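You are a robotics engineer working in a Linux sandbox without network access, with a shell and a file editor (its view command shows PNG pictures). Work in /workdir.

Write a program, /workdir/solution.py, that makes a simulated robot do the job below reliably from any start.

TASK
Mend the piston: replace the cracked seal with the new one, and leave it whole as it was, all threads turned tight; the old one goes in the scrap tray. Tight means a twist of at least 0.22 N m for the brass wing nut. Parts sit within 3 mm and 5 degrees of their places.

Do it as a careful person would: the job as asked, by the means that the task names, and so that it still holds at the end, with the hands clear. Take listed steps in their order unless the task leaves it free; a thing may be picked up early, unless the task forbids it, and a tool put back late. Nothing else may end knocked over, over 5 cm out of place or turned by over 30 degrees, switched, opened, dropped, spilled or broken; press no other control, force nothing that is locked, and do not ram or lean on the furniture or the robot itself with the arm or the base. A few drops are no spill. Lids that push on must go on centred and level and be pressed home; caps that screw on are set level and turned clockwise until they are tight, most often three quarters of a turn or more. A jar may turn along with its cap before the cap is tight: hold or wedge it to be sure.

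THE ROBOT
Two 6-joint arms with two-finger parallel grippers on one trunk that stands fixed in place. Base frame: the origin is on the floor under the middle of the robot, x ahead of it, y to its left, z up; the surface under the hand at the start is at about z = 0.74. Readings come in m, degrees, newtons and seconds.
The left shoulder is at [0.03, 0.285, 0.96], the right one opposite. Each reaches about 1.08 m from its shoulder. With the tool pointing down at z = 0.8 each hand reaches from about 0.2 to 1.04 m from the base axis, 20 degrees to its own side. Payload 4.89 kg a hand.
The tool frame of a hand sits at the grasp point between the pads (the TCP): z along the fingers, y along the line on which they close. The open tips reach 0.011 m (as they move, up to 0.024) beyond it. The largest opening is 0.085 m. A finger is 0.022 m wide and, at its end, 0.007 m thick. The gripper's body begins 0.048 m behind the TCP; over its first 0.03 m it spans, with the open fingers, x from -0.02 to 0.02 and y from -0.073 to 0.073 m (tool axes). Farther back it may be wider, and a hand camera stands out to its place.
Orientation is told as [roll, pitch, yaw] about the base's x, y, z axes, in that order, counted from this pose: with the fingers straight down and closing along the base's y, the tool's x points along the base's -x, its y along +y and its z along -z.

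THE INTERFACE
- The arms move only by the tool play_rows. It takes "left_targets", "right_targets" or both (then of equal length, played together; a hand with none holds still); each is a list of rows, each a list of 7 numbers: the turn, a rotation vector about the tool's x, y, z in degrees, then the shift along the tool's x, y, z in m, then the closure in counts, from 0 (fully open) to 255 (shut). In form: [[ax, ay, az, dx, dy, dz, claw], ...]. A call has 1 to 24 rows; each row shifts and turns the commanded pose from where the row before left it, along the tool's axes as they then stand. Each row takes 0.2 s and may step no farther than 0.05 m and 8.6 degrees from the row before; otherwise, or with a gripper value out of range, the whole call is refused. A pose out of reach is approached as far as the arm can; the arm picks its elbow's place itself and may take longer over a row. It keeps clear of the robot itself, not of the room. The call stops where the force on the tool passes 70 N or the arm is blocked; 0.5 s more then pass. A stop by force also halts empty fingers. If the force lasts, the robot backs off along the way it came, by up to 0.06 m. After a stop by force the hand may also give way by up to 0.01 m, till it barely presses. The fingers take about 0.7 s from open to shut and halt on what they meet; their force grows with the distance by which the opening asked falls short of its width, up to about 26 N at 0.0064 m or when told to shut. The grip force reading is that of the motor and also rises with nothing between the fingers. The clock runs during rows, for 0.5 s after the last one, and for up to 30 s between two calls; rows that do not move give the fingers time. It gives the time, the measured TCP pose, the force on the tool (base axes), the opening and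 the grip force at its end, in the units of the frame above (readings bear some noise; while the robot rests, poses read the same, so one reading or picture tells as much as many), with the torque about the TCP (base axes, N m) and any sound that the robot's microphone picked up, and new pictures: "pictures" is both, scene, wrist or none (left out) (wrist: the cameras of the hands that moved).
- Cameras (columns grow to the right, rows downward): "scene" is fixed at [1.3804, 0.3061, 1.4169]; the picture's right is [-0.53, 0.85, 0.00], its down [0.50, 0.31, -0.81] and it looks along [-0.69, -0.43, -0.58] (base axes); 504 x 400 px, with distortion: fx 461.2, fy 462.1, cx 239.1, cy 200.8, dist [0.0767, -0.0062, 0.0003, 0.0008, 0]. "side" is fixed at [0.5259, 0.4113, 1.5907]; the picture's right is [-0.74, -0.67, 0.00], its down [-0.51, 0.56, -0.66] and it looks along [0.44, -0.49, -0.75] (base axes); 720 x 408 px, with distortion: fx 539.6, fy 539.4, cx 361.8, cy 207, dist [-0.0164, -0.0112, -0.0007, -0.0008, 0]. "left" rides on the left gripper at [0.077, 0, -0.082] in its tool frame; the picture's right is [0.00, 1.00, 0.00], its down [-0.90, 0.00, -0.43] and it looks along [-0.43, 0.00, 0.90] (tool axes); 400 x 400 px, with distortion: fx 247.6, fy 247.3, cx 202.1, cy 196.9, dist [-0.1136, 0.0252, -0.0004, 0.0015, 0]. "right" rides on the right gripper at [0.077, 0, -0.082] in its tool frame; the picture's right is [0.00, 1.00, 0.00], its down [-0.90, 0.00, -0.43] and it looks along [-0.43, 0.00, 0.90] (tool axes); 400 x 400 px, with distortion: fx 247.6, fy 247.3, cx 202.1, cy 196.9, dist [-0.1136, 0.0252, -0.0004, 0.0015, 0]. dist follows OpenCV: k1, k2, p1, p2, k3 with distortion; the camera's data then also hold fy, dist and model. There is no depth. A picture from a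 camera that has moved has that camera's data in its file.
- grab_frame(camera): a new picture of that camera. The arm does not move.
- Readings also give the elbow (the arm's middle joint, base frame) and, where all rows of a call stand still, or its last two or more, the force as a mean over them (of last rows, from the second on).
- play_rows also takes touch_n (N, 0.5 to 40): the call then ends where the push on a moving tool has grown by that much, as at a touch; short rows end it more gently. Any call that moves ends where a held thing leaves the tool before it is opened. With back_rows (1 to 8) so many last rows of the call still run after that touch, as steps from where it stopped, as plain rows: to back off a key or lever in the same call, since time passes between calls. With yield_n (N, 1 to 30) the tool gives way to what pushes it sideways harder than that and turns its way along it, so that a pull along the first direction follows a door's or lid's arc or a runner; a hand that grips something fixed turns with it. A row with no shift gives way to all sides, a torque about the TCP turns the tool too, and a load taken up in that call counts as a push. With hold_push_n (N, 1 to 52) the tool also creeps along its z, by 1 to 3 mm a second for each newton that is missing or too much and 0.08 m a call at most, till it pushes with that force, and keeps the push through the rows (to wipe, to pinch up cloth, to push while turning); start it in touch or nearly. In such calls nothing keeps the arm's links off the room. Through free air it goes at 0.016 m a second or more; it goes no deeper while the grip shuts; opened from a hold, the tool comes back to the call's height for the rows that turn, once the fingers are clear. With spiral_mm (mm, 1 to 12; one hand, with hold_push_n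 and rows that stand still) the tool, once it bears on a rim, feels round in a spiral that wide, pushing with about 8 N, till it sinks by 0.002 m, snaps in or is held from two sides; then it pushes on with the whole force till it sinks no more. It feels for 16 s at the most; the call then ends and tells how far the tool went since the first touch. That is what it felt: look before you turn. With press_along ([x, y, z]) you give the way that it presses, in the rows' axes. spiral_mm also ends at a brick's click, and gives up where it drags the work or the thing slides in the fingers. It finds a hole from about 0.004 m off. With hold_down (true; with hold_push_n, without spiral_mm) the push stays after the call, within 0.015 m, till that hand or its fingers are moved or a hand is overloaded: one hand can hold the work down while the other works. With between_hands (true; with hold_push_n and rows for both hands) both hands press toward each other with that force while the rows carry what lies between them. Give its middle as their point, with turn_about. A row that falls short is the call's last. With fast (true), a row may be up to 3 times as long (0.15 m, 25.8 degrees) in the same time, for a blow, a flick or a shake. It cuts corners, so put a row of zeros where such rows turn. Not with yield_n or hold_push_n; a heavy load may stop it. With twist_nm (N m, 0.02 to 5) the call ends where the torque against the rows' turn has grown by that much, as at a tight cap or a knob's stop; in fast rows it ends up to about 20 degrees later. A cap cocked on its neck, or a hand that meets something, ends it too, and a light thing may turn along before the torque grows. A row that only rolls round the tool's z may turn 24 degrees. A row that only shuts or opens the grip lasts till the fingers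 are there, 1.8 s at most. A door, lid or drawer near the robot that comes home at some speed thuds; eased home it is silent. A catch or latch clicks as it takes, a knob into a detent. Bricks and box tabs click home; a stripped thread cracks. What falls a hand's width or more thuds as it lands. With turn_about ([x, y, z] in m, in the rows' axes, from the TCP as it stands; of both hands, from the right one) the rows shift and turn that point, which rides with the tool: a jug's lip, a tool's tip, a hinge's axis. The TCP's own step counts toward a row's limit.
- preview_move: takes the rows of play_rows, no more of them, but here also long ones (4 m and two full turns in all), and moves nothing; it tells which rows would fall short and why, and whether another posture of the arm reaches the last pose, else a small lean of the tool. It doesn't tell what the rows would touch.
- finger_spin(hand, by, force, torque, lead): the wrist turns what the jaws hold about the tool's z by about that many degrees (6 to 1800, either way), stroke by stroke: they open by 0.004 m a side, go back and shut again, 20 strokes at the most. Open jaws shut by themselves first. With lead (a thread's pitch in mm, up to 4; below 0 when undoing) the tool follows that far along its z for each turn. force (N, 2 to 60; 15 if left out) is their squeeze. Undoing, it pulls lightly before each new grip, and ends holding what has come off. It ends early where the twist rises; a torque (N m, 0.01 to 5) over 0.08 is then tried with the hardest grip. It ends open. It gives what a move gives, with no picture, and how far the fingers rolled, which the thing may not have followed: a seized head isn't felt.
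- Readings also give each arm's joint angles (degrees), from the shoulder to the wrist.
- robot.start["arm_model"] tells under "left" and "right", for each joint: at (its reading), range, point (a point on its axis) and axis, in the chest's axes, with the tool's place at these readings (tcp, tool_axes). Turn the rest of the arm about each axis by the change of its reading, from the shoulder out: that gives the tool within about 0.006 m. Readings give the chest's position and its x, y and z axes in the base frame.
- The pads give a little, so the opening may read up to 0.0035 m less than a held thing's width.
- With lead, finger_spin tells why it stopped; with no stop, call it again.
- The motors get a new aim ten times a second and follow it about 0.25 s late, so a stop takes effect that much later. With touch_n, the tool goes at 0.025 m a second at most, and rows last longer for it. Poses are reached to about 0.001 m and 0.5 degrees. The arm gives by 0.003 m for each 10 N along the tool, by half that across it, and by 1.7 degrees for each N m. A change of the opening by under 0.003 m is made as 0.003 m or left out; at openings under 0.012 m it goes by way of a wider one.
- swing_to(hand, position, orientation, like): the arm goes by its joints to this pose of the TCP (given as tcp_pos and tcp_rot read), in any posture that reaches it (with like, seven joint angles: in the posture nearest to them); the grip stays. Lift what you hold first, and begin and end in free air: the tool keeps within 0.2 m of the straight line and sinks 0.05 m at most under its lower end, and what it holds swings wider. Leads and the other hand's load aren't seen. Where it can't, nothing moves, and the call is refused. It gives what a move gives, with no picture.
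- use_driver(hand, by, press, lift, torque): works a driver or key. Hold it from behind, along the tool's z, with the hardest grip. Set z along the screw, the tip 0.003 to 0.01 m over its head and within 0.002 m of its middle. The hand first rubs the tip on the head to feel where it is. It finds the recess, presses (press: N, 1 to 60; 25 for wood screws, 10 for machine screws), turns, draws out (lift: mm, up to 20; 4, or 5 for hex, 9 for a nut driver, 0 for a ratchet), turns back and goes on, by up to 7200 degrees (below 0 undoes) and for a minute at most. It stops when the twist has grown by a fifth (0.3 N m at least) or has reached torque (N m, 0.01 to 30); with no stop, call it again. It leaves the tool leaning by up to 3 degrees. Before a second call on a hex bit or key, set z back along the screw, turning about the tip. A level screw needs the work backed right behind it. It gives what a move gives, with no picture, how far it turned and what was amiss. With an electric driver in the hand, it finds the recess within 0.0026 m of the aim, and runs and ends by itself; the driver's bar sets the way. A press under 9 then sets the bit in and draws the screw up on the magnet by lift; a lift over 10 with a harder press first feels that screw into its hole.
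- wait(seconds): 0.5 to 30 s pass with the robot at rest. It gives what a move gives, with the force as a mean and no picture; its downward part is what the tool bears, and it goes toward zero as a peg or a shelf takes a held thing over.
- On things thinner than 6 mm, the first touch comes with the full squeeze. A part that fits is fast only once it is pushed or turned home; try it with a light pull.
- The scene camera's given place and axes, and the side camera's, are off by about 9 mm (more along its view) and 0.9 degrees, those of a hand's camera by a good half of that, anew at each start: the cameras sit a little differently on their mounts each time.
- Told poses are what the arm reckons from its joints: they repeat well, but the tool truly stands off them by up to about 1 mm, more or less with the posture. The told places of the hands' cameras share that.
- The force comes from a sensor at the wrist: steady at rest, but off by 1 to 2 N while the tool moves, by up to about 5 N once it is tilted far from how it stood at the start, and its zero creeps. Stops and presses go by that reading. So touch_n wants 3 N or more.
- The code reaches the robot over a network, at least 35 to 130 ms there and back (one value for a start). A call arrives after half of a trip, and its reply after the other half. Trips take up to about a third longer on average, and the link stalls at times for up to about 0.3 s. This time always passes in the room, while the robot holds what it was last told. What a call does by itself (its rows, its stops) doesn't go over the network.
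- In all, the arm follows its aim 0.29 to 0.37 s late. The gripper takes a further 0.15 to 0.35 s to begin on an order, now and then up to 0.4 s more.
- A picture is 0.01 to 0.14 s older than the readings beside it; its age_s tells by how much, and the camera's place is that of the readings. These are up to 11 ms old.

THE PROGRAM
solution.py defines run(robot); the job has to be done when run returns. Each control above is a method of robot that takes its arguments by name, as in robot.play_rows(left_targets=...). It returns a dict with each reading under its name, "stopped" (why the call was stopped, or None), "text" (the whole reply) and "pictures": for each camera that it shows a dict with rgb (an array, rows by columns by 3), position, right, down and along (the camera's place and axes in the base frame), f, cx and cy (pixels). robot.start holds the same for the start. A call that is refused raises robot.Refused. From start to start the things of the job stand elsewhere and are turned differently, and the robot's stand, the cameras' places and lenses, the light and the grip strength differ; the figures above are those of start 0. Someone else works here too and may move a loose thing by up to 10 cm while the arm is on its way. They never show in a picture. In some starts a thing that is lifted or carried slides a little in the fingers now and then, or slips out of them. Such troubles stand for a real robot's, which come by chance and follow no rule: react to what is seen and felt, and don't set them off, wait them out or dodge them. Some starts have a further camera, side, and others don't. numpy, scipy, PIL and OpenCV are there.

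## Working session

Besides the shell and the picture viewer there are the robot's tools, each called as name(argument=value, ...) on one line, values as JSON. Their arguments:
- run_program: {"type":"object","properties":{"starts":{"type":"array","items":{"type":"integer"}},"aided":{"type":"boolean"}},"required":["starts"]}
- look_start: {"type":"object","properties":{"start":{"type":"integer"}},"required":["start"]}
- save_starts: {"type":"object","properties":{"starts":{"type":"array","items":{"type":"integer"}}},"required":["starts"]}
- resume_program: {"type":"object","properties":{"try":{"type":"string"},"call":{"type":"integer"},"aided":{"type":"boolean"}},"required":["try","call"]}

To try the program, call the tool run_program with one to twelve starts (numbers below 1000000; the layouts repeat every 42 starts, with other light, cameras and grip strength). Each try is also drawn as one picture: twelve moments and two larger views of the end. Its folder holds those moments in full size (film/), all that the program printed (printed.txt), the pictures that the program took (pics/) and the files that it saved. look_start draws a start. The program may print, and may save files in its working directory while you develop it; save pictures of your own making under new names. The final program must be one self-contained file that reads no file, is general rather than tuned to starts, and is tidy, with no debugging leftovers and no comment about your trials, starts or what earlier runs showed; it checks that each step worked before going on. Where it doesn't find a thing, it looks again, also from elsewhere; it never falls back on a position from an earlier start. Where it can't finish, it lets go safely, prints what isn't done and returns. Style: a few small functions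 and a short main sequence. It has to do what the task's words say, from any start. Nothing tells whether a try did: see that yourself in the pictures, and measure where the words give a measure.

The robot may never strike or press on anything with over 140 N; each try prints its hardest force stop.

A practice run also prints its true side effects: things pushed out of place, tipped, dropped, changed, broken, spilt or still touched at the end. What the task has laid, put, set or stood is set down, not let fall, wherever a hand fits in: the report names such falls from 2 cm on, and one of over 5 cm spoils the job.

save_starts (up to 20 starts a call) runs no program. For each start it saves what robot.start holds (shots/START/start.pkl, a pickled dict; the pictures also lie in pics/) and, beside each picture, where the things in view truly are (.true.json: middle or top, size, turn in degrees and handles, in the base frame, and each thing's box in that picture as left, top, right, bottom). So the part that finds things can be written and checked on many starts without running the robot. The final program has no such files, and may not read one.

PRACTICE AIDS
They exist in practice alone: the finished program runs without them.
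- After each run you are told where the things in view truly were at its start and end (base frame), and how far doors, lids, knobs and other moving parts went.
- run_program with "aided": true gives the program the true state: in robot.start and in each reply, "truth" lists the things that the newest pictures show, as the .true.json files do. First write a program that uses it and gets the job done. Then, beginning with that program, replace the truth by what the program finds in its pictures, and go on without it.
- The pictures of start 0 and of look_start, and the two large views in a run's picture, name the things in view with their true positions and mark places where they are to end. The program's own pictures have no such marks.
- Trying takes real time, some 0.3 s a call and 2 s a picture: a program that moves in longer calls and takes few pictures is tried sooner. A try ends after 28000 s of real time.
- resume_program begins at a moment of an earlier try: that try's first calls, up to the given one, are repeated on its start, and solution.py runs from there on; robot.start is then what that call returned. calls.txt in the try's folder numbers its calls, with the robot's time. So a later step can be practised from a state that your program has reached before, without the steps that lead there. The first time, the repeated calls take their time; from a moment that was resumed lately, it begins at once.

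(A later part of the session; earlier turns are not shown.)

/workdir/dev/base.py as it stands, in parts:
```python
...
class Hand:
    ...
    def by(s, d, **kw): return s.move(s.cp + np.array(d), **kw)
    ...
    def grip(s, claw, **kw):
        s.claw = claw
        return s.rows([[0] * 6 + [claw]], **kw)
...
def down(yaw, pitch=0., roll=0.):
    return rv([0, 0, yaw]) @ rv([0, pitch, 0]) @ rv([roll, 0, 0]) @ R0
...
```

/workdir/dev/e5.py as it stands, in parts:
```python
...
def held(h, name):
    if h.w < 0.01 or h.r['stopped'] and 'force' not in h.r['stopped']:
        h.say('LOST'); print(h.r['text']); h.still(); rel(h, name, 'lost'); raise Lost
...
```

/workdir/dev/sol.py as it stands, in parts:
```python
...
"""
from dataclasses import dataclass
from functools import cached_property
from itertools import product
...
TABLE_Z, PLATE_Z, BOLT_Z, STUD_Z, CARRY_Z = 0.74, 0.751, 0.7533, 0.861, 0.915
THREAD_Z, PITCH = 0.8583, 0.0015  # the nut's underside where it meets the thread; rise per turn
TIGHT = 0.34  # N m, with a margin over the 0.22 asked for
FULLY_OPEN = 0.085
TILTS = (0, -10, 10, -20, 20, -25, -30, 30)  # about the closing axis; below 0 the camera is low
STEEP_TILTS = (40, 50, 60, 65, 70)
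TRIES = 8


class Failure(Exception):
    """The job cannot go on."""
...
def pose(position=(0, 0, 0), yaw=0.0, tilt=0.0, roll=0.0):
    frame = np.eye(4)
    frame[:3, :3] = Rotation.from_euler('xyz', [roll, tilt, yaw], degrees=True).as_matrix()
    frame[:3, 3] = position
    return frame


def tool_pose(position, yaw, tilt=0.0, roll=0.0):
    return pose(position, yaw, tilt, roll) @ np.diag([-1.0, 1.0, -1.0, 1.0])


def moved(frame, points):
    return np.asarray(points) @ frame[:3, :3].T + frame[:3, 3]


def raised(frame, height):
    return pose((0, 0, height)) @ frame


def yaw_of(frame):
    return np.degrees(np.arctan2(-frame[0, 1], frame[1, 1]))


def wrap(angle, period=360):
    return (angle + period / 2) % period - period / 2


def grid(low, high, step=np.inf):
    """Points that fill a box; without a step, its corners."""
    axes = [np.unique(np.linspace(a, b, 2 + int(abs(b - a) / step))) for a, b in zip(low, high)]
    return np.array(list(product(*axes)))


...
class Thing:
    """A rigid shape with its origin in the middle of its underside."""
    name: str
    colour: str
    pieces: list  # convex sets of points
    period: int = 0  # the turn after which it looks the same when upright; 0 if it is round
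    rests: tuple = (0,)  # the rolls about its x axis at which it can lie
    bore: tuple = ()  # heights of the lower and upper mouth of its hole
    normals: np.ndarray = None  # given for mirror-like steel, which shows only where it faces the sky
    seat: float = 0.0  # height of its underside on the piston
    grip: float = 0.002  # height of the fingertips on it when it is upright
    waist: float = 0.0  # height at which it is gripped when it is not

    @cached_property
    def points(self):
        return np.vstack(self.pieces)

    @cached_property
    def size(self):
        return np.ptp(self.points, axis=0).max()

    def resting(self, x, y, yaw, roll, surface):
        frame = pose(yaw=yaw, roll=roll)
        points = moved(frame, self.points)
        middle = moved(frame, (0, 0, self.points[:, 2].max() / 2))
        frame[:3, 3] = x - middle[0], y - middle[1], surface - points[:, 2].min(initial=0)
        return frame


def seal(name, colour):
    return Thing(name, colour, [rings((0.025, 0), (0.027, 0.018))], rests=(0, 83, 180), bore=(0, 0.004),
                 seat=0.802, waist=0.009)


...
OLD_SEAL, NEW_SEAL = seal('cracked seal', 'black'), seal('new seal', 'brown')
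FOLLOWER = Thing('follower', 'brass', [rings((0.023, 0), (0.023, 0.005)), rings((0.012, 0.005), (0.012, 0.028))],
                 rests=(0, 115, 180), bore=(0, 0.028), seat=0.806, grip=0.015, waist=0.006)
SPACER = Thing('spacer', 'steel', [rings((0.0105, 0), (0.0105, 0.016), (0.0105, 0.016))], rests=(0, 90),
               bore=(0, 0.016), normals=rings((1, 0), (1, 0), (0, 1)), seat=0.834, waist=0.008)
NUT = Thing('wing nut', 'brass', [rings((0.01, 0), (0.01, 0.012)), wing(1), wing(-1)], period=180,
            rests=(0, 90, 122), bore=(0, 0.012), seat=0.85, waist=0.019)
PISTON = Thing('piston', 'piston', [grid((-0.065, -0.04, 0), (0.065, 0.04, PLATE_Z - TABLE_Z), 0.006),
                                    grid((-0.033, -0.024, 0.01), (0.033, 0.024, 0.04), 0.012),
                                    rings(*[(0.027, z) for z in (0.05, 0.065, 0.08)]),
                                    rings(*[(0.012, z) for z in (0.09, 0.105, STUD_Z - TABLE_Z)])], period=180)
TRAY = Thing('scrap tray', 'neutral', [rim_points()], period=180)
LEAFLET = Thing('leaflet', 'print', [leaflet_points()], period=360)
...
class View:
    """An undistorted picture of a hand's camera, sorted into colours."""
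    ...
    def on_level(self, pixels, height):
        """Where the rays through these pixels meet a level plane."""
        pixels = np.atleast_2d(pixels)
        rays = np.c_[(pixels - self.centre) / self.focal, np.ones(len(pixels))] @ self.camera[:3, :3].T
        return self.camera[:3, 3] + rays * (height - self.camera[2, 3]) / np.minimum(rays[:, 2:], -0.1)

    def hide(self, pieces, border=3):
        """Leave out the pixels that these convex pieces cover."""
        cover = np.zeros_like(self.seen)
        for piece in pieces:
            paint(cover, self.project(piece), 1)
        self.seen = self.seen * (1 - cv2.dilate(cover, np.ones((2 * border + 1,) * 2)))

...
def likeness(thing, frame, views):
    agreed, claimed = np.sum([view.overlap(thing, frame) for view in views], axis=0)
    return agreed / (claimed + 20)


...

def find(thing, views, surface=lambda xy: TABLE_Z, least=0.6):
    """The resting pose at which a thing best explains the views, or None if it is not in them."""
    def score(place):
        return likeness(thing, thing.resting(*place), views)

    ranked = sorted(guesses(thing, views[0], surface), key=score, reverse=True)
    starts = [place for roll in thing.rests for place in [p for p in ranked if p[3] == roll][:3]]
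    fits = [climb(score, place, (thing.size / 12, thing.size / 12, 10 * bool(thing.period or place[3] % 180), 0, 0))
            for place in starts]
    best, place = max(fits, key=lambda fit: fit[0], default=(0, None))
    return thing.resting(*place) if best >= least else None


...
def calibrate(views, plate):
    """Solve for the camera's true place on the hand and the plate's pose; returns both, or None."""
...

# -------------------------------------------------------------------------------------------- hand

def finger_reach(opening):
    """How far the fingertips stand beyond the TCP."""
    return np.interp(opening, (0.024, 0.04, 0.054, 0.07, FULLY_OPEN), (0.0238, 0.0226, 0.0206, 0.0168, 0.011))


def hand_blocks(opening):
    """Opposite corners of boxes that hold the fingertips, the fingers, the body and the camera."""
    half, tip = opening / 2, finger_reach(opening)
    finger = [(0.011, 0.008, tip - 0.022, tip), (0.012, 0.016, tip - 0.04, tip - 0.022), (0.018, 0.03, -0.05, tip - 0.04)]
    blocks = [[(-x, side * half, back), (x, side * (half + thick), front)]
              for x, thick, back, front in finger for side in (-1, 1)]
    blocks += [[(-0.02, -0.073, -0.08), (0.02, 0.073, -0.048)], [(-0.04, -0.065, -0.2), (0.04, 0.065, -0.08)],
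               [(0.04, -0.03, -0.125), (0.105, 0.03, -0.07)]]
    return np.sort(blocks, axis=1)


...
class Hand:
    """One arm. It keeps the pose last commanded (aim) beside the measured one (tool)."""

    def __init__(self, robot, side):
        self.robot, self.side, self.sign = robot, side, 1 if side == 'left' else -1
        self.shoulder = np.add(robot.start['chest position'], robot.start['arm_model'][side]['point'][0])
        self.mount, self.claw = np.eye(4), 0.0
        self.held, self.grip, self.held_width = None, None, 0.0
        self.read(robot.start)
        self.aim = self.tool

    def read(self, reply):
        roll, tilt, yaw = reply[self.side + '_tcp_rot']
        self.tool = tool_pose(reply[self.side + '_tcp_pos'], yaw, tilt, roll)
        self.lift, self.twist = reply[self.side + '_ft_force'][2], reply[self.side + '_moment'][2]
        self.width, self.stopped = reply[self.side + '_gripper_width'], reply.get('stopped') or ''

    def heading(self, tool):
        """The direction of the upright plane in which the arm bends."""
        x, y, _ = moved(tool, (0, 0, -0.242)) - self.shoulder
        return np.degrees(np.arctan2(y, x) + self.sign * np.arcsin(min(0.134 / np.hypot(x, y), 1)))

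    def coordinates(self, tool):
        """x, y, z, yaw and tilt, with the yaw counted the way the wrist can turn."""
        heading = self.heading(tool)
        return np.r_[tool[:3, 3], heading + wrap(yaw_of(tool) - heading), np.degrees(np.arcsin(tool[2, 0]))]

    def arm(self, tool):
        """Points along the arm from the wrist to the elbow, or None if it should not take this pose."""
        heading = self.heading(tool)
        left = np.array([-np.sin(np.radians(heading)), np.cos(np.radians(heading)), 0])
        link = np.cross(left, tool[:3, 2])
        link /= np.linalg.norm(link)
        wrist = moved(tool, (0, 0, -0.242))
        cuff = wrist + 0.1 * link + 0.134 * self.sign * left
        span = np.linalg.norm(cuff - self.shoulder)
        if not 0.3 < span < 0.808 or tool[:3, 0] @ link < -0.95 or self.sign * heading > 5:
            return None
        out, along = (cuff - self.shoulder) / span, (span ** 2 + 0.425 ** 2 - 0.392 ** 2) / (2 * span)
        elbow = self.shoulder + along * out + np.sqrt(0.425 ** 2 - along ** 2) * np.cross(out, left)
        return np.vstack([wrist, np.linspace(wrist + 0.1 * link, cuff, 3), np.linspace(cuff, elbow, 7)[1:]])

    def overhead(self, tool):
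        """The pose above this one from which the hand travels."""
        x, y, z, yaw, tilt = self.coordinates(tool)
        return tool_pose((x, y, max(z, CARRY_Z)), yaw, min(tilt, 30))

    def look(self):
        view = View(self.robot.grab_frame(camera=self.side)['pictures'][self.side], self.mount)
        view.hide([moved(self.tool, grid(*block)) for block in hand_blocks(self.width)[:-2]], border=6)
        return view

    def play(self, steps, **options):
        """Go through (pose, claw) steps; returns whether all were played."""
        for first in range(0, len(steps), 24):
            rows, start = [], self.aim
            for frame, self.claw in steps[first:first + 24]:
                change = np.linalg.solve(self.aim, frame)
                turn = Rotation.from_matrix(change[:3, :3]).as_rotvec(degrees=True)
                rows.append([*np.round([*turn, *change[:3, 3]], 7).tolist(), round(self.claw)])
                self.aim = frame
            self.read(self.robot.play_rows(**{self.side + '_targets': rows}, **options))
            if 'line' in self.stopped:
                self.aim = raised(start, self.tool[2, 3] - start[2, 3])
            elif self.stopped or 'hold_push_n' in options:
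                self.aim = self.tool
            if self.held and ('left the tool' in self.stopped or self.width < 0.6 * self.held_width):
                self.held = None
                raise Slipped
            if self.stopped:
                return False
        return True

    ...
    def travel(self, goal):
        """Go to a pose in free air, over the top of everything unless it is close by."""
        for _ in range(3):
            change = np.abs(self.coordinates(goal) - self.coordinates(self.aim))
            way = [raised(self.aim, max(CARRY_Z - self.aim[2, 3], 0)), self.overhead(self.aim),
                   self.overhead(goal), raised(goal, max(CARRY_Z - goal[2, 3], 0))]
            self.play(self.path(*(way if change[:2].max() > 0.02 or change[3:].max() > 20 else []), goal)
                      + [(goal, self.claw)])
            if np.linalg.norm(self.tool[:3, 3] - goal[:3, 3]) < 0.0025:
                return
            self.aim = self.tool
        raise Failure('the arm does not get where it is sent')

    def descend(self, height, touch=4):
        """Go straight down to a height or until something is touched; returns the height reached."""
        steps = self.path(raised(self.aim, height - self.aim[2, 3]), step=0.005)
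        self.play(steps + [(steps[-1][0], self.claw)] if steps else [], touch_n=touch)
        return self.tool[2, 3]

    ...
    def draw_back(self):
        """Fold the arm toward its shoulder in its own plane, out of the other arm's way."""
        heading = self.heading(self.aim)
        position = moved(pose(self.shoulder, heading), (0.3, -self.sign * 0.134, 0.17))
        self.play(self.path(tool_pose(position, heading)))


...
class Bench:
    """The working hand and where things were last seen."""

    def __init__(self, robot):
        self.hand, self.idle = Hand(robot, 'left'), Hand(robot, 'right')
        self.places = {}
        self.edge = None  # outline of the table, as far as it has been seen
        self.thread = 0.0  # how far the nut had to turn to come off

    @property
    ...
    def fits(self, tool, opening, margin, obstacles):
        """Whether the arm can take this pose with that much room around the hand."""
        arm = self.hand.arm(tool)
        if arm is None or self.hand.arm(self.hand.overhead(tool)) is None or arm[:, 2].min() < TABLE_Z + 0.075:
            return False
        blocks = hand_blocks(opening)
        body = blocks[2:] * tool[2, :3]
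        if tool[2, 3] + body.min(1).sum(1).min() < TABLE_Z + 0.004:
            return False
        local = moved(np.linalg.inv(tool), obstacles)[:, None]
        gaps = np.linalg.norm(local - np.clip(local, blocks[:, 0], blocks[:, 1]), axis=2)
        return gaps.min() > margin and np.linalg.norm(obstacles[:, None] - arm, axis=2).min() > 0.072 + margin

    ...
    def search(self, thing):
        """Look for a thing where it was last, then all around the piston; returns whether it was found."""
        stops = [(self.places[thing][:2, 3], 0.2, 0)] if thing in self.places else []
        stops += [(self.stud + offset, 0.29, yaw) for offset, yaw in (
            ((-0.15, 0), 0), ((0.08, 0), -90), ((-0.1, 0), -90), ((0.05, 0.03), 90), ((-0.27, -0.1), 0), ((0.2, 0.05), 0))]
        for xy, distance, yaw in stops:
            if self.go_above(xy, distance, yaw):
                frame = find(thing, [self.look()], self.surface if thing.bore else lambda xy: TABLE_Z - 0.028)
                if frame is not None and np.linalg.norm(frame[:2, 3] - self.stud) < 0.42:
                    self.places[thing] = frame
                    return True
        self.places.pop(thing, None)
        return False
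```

```bash
cd /workdir && cp dev/sol.py dev/sol_old.py && python3 - <<'EOF'
src = open('dev/sol.py').read()
head = src[:src.index('# -------------------------------------------------------------------------------------------- hand')]
head = head.replace("THREAD_Z, PITCH = 0.8583, 0.0015", "THREAD_Z, PITCH = 0.859, 0.0015")
head = head.replace("""    waist: float = 0.0  # height at which it is gripped when it is not
""", """    waist: float = 0.0  # height at which it is gripped when it is not
    least: float = 0.6  # the likeness from which it counts as found
""")
head = head.replace("rests=(0, 115, 180), bore=(0, 0.028), seat=0.806, grip=0.015, waist=0.006)", "rests=(0, 115, 180), bore=(0, 0.028), seat=0.806, grip=0.015, waist=0.004, least=0.72)")
head = head.replace("STUD_Z - TABLE_Z)])], period=180)", "STUD_Z - TABLE_Z)])],\n               period=180, least=0.5)")
head = head.replace("def find(thing, views, surface=lambda xy: TABLE_Z, least=0.6):", "def find(thing, views, surface=lambda xy: TABLE_Z):").replace("if best >= least else None", "if best >= thing.least else None")
open('dev/head.py', 'w').write(head)
EOF
cat > dev/tail.py <<'EOF'
# -------------------------------------------------------------------------------------------- hand

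def finger_reach(opening):
    """How far the fingertips stand beyond the TCP."""
    return np.interp(opening, (0.024, 0.04, 0.054, 0.07, FULLY_OPEN), (0.0238, 0.0226, 0.0206, 0.0168, 0.011))


def hand_blocks(opening):
    """Opposite corners of boxes that hold the fingertips, the fingers, the body and the camera."""
    half, tip = opening / 2, finger_reach(opening)
    finger = [(0.011, 0.008, tip - 0.022, tip), (0.012, 0.016, tip - 0.04, tip - 0.022), (0.018, 0.03, -0.05, tip - 0.04)]
    blocks = [[(-x, side * half, back), (x, side * (half + thick), front)]
              for x, thick, back, front in finger for side in (-1, 1)]
    blocks += [[(-0.02, -0.073, -0.08), (0.02, 0.073, -0.048)], [(-0.04, -0.065, -0.2), (0.04, 0.065, -0.08)],
               [(0.04, -0.03, -0.125), (0.105, 0.03, -0.07)]]
    return np.sort(blocks, axis=1)


class Hand:
    """One arm. It keeps the pose last commanded (aim) beside the measured one (tool)."""

    def __init__(self, robot, side):
        self.robot, self.side, self.sign = robot, side, 1 if side == 'left' else -1
        self.shoulder = np.add(robot.start['chest position'], robot.start['arm_model'][side]['point'][0])
        self.mount, self.opening = np.eye(4), FULLY_OPEN
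        self.held, self.grip, self.held_width = None, None, 0.0
        self.read(robot.start)
        self.aim = self.tool

    def read(self, reply):
        roll, tilt, yaw = reply[self.side + '_tcp_rot']
        self.tool = tool_pose(reply[self.side + '_tcp_pos'], yaw, tilt, roll)
        self.lift, self.twist = reply[self.side + '_ft_force'][2], reply[self.side + '_moment'][2]
        self.width, self.stopped = reply[self.side + '_gripper_width'], reply.get('stopped') or ''

    @property
    def load(self):
        """The pose of the held part."""
        return self.tool @ self.grip

    def heading(self, tool):
        """The direction of the upright plane in which the arm bends."""
        x, y, _ = moved(tool, (0, 0, -0.242)) - self.shoulder
        return np.degrees(np.arctan2(y, x) + self.sign * np.arcsin(min(0.134 / np.hypot(x, y), 1)))

    def coordinates(self, tool):
        """x, y, z, yaw and tilt, with the yaw counted the way the wrist can turn."""
        heading = self.heading(tool)
        return np.r_[tool[:3, 3], heading + wrap(yaw_of(tool) - heading), np.degrees(np.arcsin(tool[2, 0]))]

    def arm(self, tool):
        """Points along the arm from the wrist to the elbow, or None if it should not take this pose."""
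        heading = self.heading(tool)
        left = np.array([-np.sin(np.radians(heading)), np.cos(np.radians(heading)), 0])
        link = np.cross(left, tool[:3, 2])
        link /= np.linalg.norm(link)
        wrist = moved(tool, (0, 0, -0.242))
        cuff = wrist + 0.1 * link + 0.134 * self.sign * left
        span = np.linalg.norm(cuff - self.shoulder)
        if not 0.3 < span < 0.808 or tool[:3, 0] @ link < -0.95 or self.sign * heading > 5:
            return None
        out, along = (cuff - self.shoulder) / span, (span ** 2 + 0.425 ** 2 - 0.392 ** 2) / (2 * span)
        elbow = self.shoulder + along * out + np.sqrt(0.425 ** 2 - along ** 2) * np.cross(out, left)
        return np.vstack([wrist, np.linspace(wrist + 0.1 * link, cuff, 3), np.linspace(cuff, elbow, 7)[1:]])

    def reaches(self, xy):
        """Whether it can work at this place with the fingers straight down."""
        return self.arm(tool_pose((*xy, CARRY_Z), 0)) is not None

    def overhead(self, tool):
        """The pose above this one from which the hand travels."""
        x, y, z, yaw, tilt = self.coordinates(tool)
        return tool_pose((x, y, max(z, CARRY_Z)), yaw, min(tilt, 30))

    def look(self):
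        view = View(self.robot.grab_frame(camera=self.side)['pictures'][self.side], self.mount)
        view.hide([moved(self.tool, grid(*block)) for block in hand_blocks(self.width)[:-2]], border=6)
        return view

    def play(self, poses, **options):
        """Go through the poses, one row each; returns whether all were played."""
        claw = round(np.clip((FULLY_OPEN - self.opening) / 0.000334, 0, 255))
        for first in range(0, len(poses), 24):
            rows, start = [], self.aim
            for frame in poses[first:first + 24]:
                change = np.linalg.solve(self.aim, frame)
                turn = Rotation.from_matrix(change[:3, :3]).as_rotvec(degrees=True)
                rows.append([*np.round([*turn, *change[:3, 3]], 7).tolist(), claw])
                self.aim = frame
            self.read(self.robot.play_rows(**{self.side + '_targets': rows}, **options))
            stopped = self.stopped
            if 'line' in stopped:
                self.aim = raised(start, self.tool[2, 3] - start[2, 3])
            elif stopped or 'hold_push_n' in options:
                self.aim = self.tool
            if self.held and 'left the tool' in stopped:
                self.pause()
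            if self.held and self.width < 0.002:
                self.held = None
                raise Slipped
            if stopped:
                return False
        return True

    def pause(self):
        self.play([self.aim] * 2)

    def path(self, *goals, step=0.035):
        poses, start = [], self.coordinates(self.aim)
        for end in map(self.coordinates, goals):
            count = np.ceil(max(np.linalg.norm((end - start)[:3]) / step, np.abs(end - start)[3:].sum() / 7.5) - 1e-3)
            poses += [tool_pose(at[:3], *at[3:]) for at in np.linspace(start, end, int(count) + 1)[1:]]
            start = end
        return poses

    def travel(self, goal):
        """Go to a pose in free air, over the top of everything unless it is close by."""
        for _ in range(3):
            change = np.abs(self.coordinates(goal) - self.coordinates(self.aim))
            way = [raised(self.aim, max(CARRY_Z - self.aim[2, 3], 0)), self.overhead(self.aim),
                   self.overhead(goal), raised(goal, max(CARRY_Z - goal[2, 3], 0))]
            self.play(self.path(*(way if change[:2].max() > 0.02 or change[3:].max() > 20 else []), goal) + [goal])
            if np.linalg.norm(self.tool[:3, 3] - goal[:3, 3]) < 0.0025:
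                return
            self.aim = self.tool
        raise Failure('the arm does not get where it is sent')

    def descend(self, height, touch=4):
        """Go straight down to a height or until something is touched; returns the height reached."""
        goal = raised(self.aim, height - self.aim[2, 3])
        self.play(self.path(goal, step=0.005) + [goal], touch_n=touch)
        return self.tool[2, 3]

    def rise(self):
        self.play(self.path(raised(self.aim, max(CARRY_Z - self.aim[2, 3], 0)), step=0.02))

    def open(self, opening):
        self.held, self.opening = None, opening
        self.play([self.aim])

    def shut(self):
        self.open(0)

    def hold(self, part, frame):
        self.held, self.grip, self.held_width = part, np.linalg.solve(self.tool, frame), self.width

    def draw_back(self):
        """Fold the arm toward its shoulder in its own plane, out of the other arm's way."""
        heading = self.heading(self.aim)
        self.travel(tool_pose(moved(pose(self.shoulder, heading), (0.33, -self.sign * 0.134, 0.17)), heading))


# ------------------------------------------------------------------------------------------- bench

class Bench:
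    """The working hand and where things were last seen."""

    def __init__(self, robot):
        self.hand, self.idle = Hand(robot, 'left'), Hand(robot, 'right')
        self.places = {}
        self.edge = None  # outline of the table, as far as it has been seen
        self.wings = None  # yaw of the nut as it was found
        self.thread = 0.0  # how far the nut had to turn to come off

    @property
    def stud(self):
        return self.places[PISTON][:2, 3]

    def within(self, thing, xy):
        local = moved(np.linalg.inv(self.places[thing]), (*xy, TABLE_Z))
        return bool((abs(local[:2]) < thing.points[:, :2].max(0)).all())

    def surface(self, xy):
        levels = {PISTON: PLATE_Z, TRAY: TABLE_Z + 0.004}
        return max([TABLE_Z] + [z for thing, z in levels.items() if thing in self.places and self.within(thing, xy)])

    def obstacles(self, but=None):
        idle = self.idle.tool[:3, 3] + grid((-0.08, -0.08, -0.02), (0.08, 0.08, 0.28), 0.05)
        return np.vstack([idle] + [moved(frame, thing.points) for thing, frame in self.places.items() if thing is not but])

    def fits(self, tool, openings, margin, obstacles):
        """Whether the arm can take this pose with that much room around the hand."""
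        arm = self.hand.arm(tool)
        if arm is None or self.hand.arm(self.hand.overhead(tool)) is None or arm[:, 2].min() < TABLE_Z + 0.075:
            return False
        blocks = np.vstack([hand_blocks(opening) for opening in openings])
        local = moved(np.linalg.inv(tool), obstacles)[:, None]
        gaps = np.linalg.norm(local - np.clip(local, blocks[:, 0], blocks[:, 1]), axis=2)
        return gaps.min() > margin and np.linalg.norm(obstacles[:, None] - arm, axis=2).min() > 0.072 + margin

    def view_of(self, xy, distance, yaw=0, tilt=0):
        """Point the hand at a place on the table, as nearly from that side as it can, and look."""
        obstacles = self.obstacles()
        for turn, lean in sorted(product(range(-180, 180, 30), TILTS), key=lambda c: abs(c[0]) / 3 + abs(c[1] - tilt)):
            tool = tool_pose((*xy, TABLE_Z), yaw + turn, lean) @ pose((0, 0, -distance))
            if self.fits(tool, [FULLY_OPEN], 0.015, obstacles):
                self.hand.opening = FULLY_OPEN
                self.hand.travel(tool)
                return [self.hand.look()]
        return []

    def spot(self, thing, views):
        """Note where the views show a thing, leaving out all other things; returns whether they do."""
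        self.places.pop(thing, None)
        views = [copy(view) for view in views]
        for view, (other, frame) in product(views, self.places.items()):
            if other is not TRAY or thing is SPACER:
                view.hide([moved(frame, piece) for piece in other.pieces[other is PISTON:]])
        frame = find(thing, views, self.surface) if views else None
        if frame is not None and np.linalg.norm(frame[:2, 3] - self.stud) < 0.42:
            self.places[thing] = frame
        return thing in self.places

    def search(self, thing):
        """Look for a thing where it was last, then all around the piston; returns whether it was found."""
        stops = [(self.places[thing][:2, 3], 0.2, 0)] if thing in self.places else []
        stops += [(self.stud + offset, 0.29, yaw) for offset, yaw in (
            ((-0.08, 0), 0), ((0.08, 0), -90), ((-0.1, 0), -90), ((0.05, 0.03), 90), ((-0.25, -0.1), 0), ((0.2, 0.05), 0))]
        return any(self.spot(thing, self.view_of(*stop)) for stop in stops)

    def free_spots(self):
        """Bare places on the table, best first: near the piston and far from the table's edge."""
        taken = self.obstacles()[:, :2]
        costs = {}
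        for offset in grid((-0.3, -0.18), (0.09, 0.18), 0.0301):
            xy = self.stud + offset
            inside = cv2.pointPolygonTest(self.edge, tuple(xy), True)
            room = np.linalg.norm(taken - xy, axis=1).min()
            if inside > 0.06 and room > 0.05 and self.hand.reaches(xy + (0.01, 0)):
                costs[tuple(xy)] = np.linalg.norm(offset) - min(inside, 0.18) - 2 * min(room, 0.07)
        return sorted(costs, key=costs.get)


def locate_piston(hand):
    """A first, rough pose of the piston's plate, and the view that shows it."""
    for x, y in ((0.76, 0), (0.66, 0.08), (0.72, -0.06)):
        hand.travel(tool_pose((x, y if hand.side == 'left' else y - 0.1, 1.07), 0))
        view = hand.look()
        plate = find(PISTON, [view])
        if plate is not None:
            return plate, view
    raise Failure('the piston is not to be seen')


def survey(bench):
    """Choose the hand, calibrate its camera, and find the piston and what stands around it."""
    bench.idle.draw_back()
    plate, overview = locate_piston(bench.hand)
    if not bench.hand.reaches(plate[:2, 3] + (0.025, 0)):
        bench.hand.draw_back()
        bench.hand, bench.idle = bench.idle, bench.hand
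        plate, overview = locate_piston(bench.hand)
    bench.places[PISTON], views, along = plate, [overview], wrap(yaw_of(plate), 180)
    bench.spot(LEAFLET, views)
    for distance in (0.18, 0.21):
        for turn, tilt in ((90, 0), (-90, -20), (-90, 0), (0, 0)):
            views += bench.view_of(bench.stud, distance, along + turn, tilt)
        solved = calibrate(views, plate)
        if solved:
            break
    else:
        raise Failure("the bolts of the piston's plate are not to be seen")
    bench.hand.mount, bench.places[PISTON] = solved
    bench.spot(LEAFLET, views[:1] + views[-2:-1])
    green = [view.on_level(np.argwhere(view.table)[::20, ::-1], TABLE_Z) for view in views if view.table.any()]
    bench.edge = cv2.convexHull(np.vstack(green)[:, :2].astype(np.float32))
    bench.wings = wing_yaw(views[1:], (*bench.stud, NUT.seat))
    for thing in (TRAY, NEW_SEAL):
        if not (bench.spot(thing, views[:1]) or bench.search(thing)):
            raise Failure(f'the {thing.name} is not to be seen')


# --------------------------------------------------------------------------- picking and placing

@dataclass
class Grasp:
    tool: np.ndarray
    width: float  # of the part between the pads
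    opening: float
    square: bool  # the pads meet sides of the part that are level and parallel


def upright_tilt(grip):
    """The tilt of the tool at which a part that is held like this stands upright."""
    return np.degrees(np.arctan2(grip[0, 2], -grip[2, 2]))


def grasp_pose(part, frame, yaw, tilt):
    """The tool's pose for a grip on a part, and the part's width there. Low parts go to the pads' lower corner."""
    points, slope = moved(frame, part.points), np.radians(tilt)
    upright = frame[2, 2] > 0.9
    middle = moved(frame, (0, 0, part.grip + 0.007 if upright else part.waist))
    floor = points[:, 2].min() + (part.grip if upright else 0.001)
    aside = 0.005 * np.sign(tilt) * (middle[2] - floor < 0.0065)
    depth = min((middle[2] - floor - (0.011 - abs(aside)) * abs(np.sin(slope))) / np.cos(slope), 0.008)
    tips = tool_pose(middle, yaw, tilt) @ pose((aside, 0, depth))
    width = 2 * abs((points[points[:, 2] > floor] - middle) @ tips[:3, 1]).max()
    return tips @ pose((0, 0, -finger_reach(width))), width


def choose_grasp(bench, part, frame, tilt=0, ignore=None):
    """The best grip that there is room for: at the wanted tilt, else one from which the part can be stood up."""
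    round_from_above = not part.period and abs(frame[2, 2]) > 0.9
    ranked = []
    for turn, lean in product(range(-180, 180, 15), TILTS):
        yaw = wrap(turn + (0 if round_from_above else yaw_of(frame)) + 90 * (not round_from_above and frame[2, 2] < 0.9))
        tool, width = grasp_pose(part, frame, yaw, lean)
        square = round_from_above or turn % 180 == 0
        left_over = max(abs(upright_tilt(np.linalg.solve(tool, frame)) - 20) - 50, 0)
        cost = abs(yaw) / 10 + abs(lean - tilt) / 2 + left_over + 300 * (not square) + 40 * (lean != tilt)
        ranked += [(cost + extra, margin, Grasp(tool, width, min(width + room, FULLY_OPEN), square))
                   for room, margin, extra in ((0.026, 0.006, 0), (0.009, 0.002, 25))]
    obstacles = bench.obstacles(but=ignore or part)
    for _, margin, grasp in sorted(ranked, key=lambda entry: entry[0]):
        if bench.fits(grasp.tool, [grasp.opening, grasp.width], margin, obstacles):
            return grasp
    raise Failure(f'there is no room to grip the {part.name}')


def take(hand, part, frame, grasp):
    """Go down around a part and shut; returns whether it is held as planned."""
    hand.opening = grasp.opening
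    hand.travel(raised(grasp.tool, 0.05))
    if hand.descend(grasp.tool[2, 3]) < grasp.tool[2, 3] + 0.003:
        hand.shut()
        if -0.004 < hand.width - grasp.width < 0.002 or not grasp.square and hand.width > 0.002:
            hand.hold(part, frame)
            return True
        hand.open(grasp.opening)
    hand.rise()
    return False


def release_poses(bench, spots, yaws=range(-180, 180, 15)):
    """Tool poses that set the held part down on one of the spots, as nearly upright as can be, best first."""
    hand, obstacles = bench.hand, bench.obstacles()
    ideal = upright_tilt(hand.grip)
    tilts = sorted(TILTS + STEEP_TILTS, key=lambda tilt: abs(tilt - ideal))
    choices = sorted(product(enumerate(spots), yaws), key=lambda c: c[0][0] + abs(c[1]) / 5)
    for tilt, ((_, xy), yaw) in product(tilts[:4], choices):
        tool = tool_pose((0, 0, 0), yaw, tilt)
        points = moved(tool @ hand.grip, hand.held.points)
        lowest = min(points[:, 2].min(), moved(tool, grid(*hand_blocks(hand.width)[0]))[:, 2].min())
        tool[:3, 3] = *(xy - points.mean(0)[:2]), bench.surface(xy) - lowest
        if bench.fits(tool, [hand.width + 0.012], 0.004, obstacles):
            yield xy, tool


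def set_down(bench, spots):
    """Set the held part down on the first spot that proves to be free, and let go."""
    hand, part, blocked = bench.hand, bench.hand.held, []
    for xy, tool in release_poses(bench, spots):
        if all(np.linalg.norm(np.subtract(xy, other)) > 0.05 for other in blocked):
            hand.travel(raised(tool, 0.035))
            if hand.descend(tool[2, 3] - 0.01) < tool[2, 3] + 0.01 or len(blocked) > 1:
                bench.places[part] = hand.load
                hand.open(hand.width + 0.012)
                return hand.rise()
            blocked.append(xy)
    raise Failure(f'there is no room to set the {part.name} down')


def put_aside(bench):
    set_down(bench, bench.free_spots())


def look_closely(bench, part, tilt):
    """Look at a part from just above the grip; returns whether it still lies as it did."""
    before = bench.places[part]
    grasp = choose_grasp(bench, part, before, tilt)
    bench.hand.opening = FULLY_OPEN
    bench.hand.travel(raised(grasp.tool, 0.075))
    if not bench.spot(part, [bench.hand.look()]):
        return False
    return np.linalg.norm(bench.places[part][:3, 3] - before[:3, 3]) < 0.015


def fetch(bench, part, tilt=0):
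    """Pick a loose part up, upright and at that tilt of the tool; stand it up or move it first if need be."""
    hand = bench.hand
    for _ in range(2 * TRIES):
        if part not in bench.places and not bench.search(part):
            raise Failure(f'the {part.name} is not to be seen')
        if not look_closely(bench, part, tilt):
            continue
        frame = bench.places[part]
        grasp = choose_grasp(bench, part, frame, tilt)
        if take(hand, part, frame, grasp):
            del bench.places[part]
            hand.rise()
            if grasp.square and frame[2, 2] > 0.9 and abs(upright_tilt(hand.grip) - tilt) < 3:
                return
            put_aside(bench)
    raise Failure(f'the {part.name} does not let itself be picked up')


# ----------------------------------------------------------------------------------------- the nut

def wing_yaw(views, position):
    return max(range(-90, 90, 2), key=lambda yaw: likeness(NUT, pose(position, yaw), views))


def turn_to(bench, yaw, step=22.5, pitch=PITCH, **options):
    """Turn the hand about the stud to a yaw, following the thread; returns the angle turned."""
    hand, axis = bench.hand, pose((*bench.stud, 0))
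    start = hand.coordinates(hand.aim)[3]
    angles = np.linspace(0, yaw - start, 1 + max(int(np.ceil(abs(yaw - start) / step - 0.01)), 1))[1:]
    hand.play([axis @ pose((0, 0, angle * pitch / 360), angle) @ np.linalg.inv(axis) @ hand.aim for angle in angles],
              **options)
    return abs(hand.coordinates(hand.aim)[3] - start)


def grip_nut(bench, height, yaw):
    """Come from above and grip the hub of the nut on the stud, with the pads along its wings."""
    frame = pose((*bench.stud, height), yaw)
    tool, width = grasp_pose(NUT, frame, yaw, 0)
    if not take(bench.hand, NUT, frame, Grasp(tool, width, NUT_CLEARANCE, True)):
        raise Failure('the wing nut is not where it should be')


def regrip(bench, angle):
    """Let go of the nut, turn back by half a turn, and grip it again."""
    hand, frame = bench.hand, bench.hand.load
    *_, height, yaw, _ = hand.coordinates(hand.aim)
    hand.open(NUT_CLEARANCE)
    hand.play([tool_pose((*bench.stud, height), yaw)])
    turn_to(bench, yaw + angle, pitch=0)
    hand.shut()
    if not 0.016 < hand.width < 0.023:
        raise Failure('the wing nut is not where it should be')
    hand.hold(NUT, frame)


def threaded(hand):
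    """Pull lightly on the held nut; returns whether the thread holds it."""
    hand.play([raised(hand.aim, 0.004)] * 3)
    pull = hand.lift
    hand.play([raised(hand.aim, 0.001)] * 3)
    holds = pull - hand.lift > 0.8
    if holds:
        hand.play([raised(hand.aim, -0.005)])
    return holds


def unscrew(bench):
    hand = bench.hand
    heading = hand.heading(tool_pose((*bench.stud, 0), 0))
    height, wings = NUT.seat, bench.wings
    if bench.thread:
        height = THREAD_Z
        wings = wing_yaw(bench.view_of(bench.stud, 0.18, 90) + bench.view_of(bench.stud, 0.18), (*bench.stud, height))
    grip_nut(bench, height, heading + wrap(wings - heading, 180))
    for _ in range(MOST_STROKES):
        bench.thread += turn_to(bench, heading + 90)
        if not threaded(hand):
            return hand.rise()
        regrip(bench, -180)
    raise Failure('the wing nut does not come off')


def tighten(bench):
    """Turn the held nut down its thread until it is tight; returns False if the thread does not take it."""
    hand = bench.hand
    heading = hand.heading(tool_pose((*bench.stud, 0), 0))
    hand.play([raised(hand.aim, -0.001)])
    turned = turn_to(bench, heading - 90, step=7.5, twist_nm=0.12)
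    if not threaded(hand):
        return False
    for _ in range(MOST_STROKES):
        regrip(bench, 180)
        turned += turn_to(bench, heading - 90, step=7.5, twist_nm=0.12)
        if hand.twist > 0.12 or hand.stopped:
            break
    for _ in range(30):
        if hand.twist >= TIGHT:
            break
        turned += turn_to(bench, hand.coordinates(hand.aim)[3] - 3)
    if hand.twist < TIGHT or turned < bench.thread - 400:
        raise Failure('the wing nut does not come tight on its seat')
    hand.open(NUT_CLEARANCE)
    hand.rise()
    return True


# ----------------------------------------------------------------------------------------- the job

def lift_off(bench, part, tilt=0):
    """Lift the topmost part off the stud."""
    if part is NUT:
        return unscrew(bench)
    frame = pose((*bench.stud, part.seat))
    if not take(bench.hand, part, frame, choose_grasp(bench, part, frame, tilt, ignore=PISTON)):
        raise Failure(f'the {part.name} is not where it should be')
    bench.hand.rise()


def remove(bench, part):
    """Take a part off the piston and leave it on the table."""
    for _ in range(TRIES):
        try:
            lift_off(bench, part)
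            return put_aside(bench)
        except Slipped:
            if bench.search(part):
                return
    raise Failure(f'the {part.name} keeps slipping')


def scrap(bench, seal):
    """Take the seal off the piston and lay it in the tray."""
    for _ in range(TRIES):
        if not bench.search(TRAY):
            raise Failure('the scrap tray is not to be seen')
        middle = bench.places[TRAY][:2, 3]
        goal = seal.resting(*middle, 0, 0, bench.surface(middle))
        tilt = round(bench.hand.coordinates(choose_grasp(bench, seal, goal).tool)[4])
        try:
            (fetch if seal in bench.places else lift_off)(bench, seal, tilt)
            set_down(bench, [middle])
        except Slipped:
            bench.search(seal)
            continue
        view = bench.view_of(middle, 0.2)
        if (bench.spot(seal, view) or bench.search(seal)) and (bench.spot(TRAY, view) or bench.search(TRAY)):
            if bench.within(TRAY, bench.places[seal][:2, 3]):
                return
    raise Failure(f'the {seal.name} does not stay in the tray')


def slide_on(bench):
    """Lower the held part over the stud and make it fast; returns whether that worked."""
    hand, part = bench.hand, bench.hand.held
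    heading = hand.heading(tool_pose((*bench.stud, 0), 0))
    yaw = heading + 45 + wrap(bench.wings + TIGHTENING - heading - 45, 180) if part is NUT else 0
    below = -hand.grip[2, 3]
    hand.travel(tool_pose((*bench.stud, STUD_Z + 0.008 - below), yaw))
    if abs(hand.width - hand.held_width) > 0.002:
        return False
    home = (THREAD_Z if part is NUT else part.seat) - below
    hand.descend(home - 0.004)
    if hand.load[2, 3] > STUD_Z - 0.0015 - 0.004 * (part is not NUT):
        hand.play([hand.aim] * 3, hold_push_n=5, spiral_mm=5)
        hand.descend(home - 0.004)
    if part is NUT:
        return tighten(bench)
    if hand.load[2, 3] > STUD_Z - 0.01:
        return False
    hand.open(hand.width + 0.012)
    hand.rise()
    return True


def seated(bench, part):
    """Press on a part's upper rim with the fingertips; returns whether it is there and home."""
    hand, rim = bench.hand, part.points[-1]
    hand.opening = max(2 * np.hypot(*rim[:2]) - 0.009, 0.016)
    height = part.seat + rim[2] + finger_reach(hand.opening)
    hand.travel(tool_pose((*bench.stud, CARRY_Z), 0))
    reached = hand.descend(height - 0.006, touch=8)
    hand.rise()
    return abs(reached - height) < 0.003


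def refit(bench, part):
    """Bring a loose part onto the piston."""
    for _ in range(TRIES):
        try:
            fetch(bench, part)
            if not slide_on(bench):
                bench.hand.rise()
                put_aside(bench)
            elif part is NUT or seated(bench, part):
                return
        except Slipped:
            if not bench.search(part) and part is not NUT and seated(bench, part):
                return
    raise Failure(f'the {part.name} does not go on')


def clear_away(bench):
    """Leave nothing in the hand and draw it back."""
    hand = bench.hand
    if hand.held and np.linalg.norm(hand.tool[:2, 3] - bench.stud) > 0.01:
        put_aside(bench)
    hand.open(NUT_CLEARANCE)
    hand.draw_back()


def run(robot):
    bench = Bench(robot)
    steps = [(remove, NUT), (remove, SPACER), (remove, FOLLOWER), (scrap, OLD_SEAL),
             (refit, NEW_SEAL), (refit, FOLLOWER), (refit, SPACER), (refit, NUT)]
    try:
        survey(bench)
        while steps:
            step, part = steps[0]
            step(bench, part)
            steps.pop(0)
        print('The piston is mended.')
    except (Failure, robot.Refused) as error:
        print(f'Stopped: {error}. Not done:', ', '.join(f'{step.__name__} the {part.name}' for step, part in steps))
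    try:
        clear_away(bench)
    except (Failure, Slipped, robot.Refused) as error:
        print(f'The hand could not be drawn back: {error}')
EOF
python3 - <<'EOF'
h=open('/workdir/dev/head.py').read()
h=h.replace("from dataclasses import dataclass\n","from copy import copy\nfrom dataclasses import dataclass\n")
h=h.replace("FULLY_OPEN = 0.085\n","TIGHTENING = 17  # the turn from snug to tight\nFULLY_OPEN, NUT_CLEARANCE = 0.085, 0.066\n").replace("TRIES = 8\n","TRIES, MOST_STROKES = 8, 30\n")
open('/workdir/dev/sol.py','w').write(h+open('/workdir/dev/tail.py').read())
EOF
rm dev/head.py dev/tail.py; wc -l dev/sol.py
```

```text
934 dev/sol.py
```

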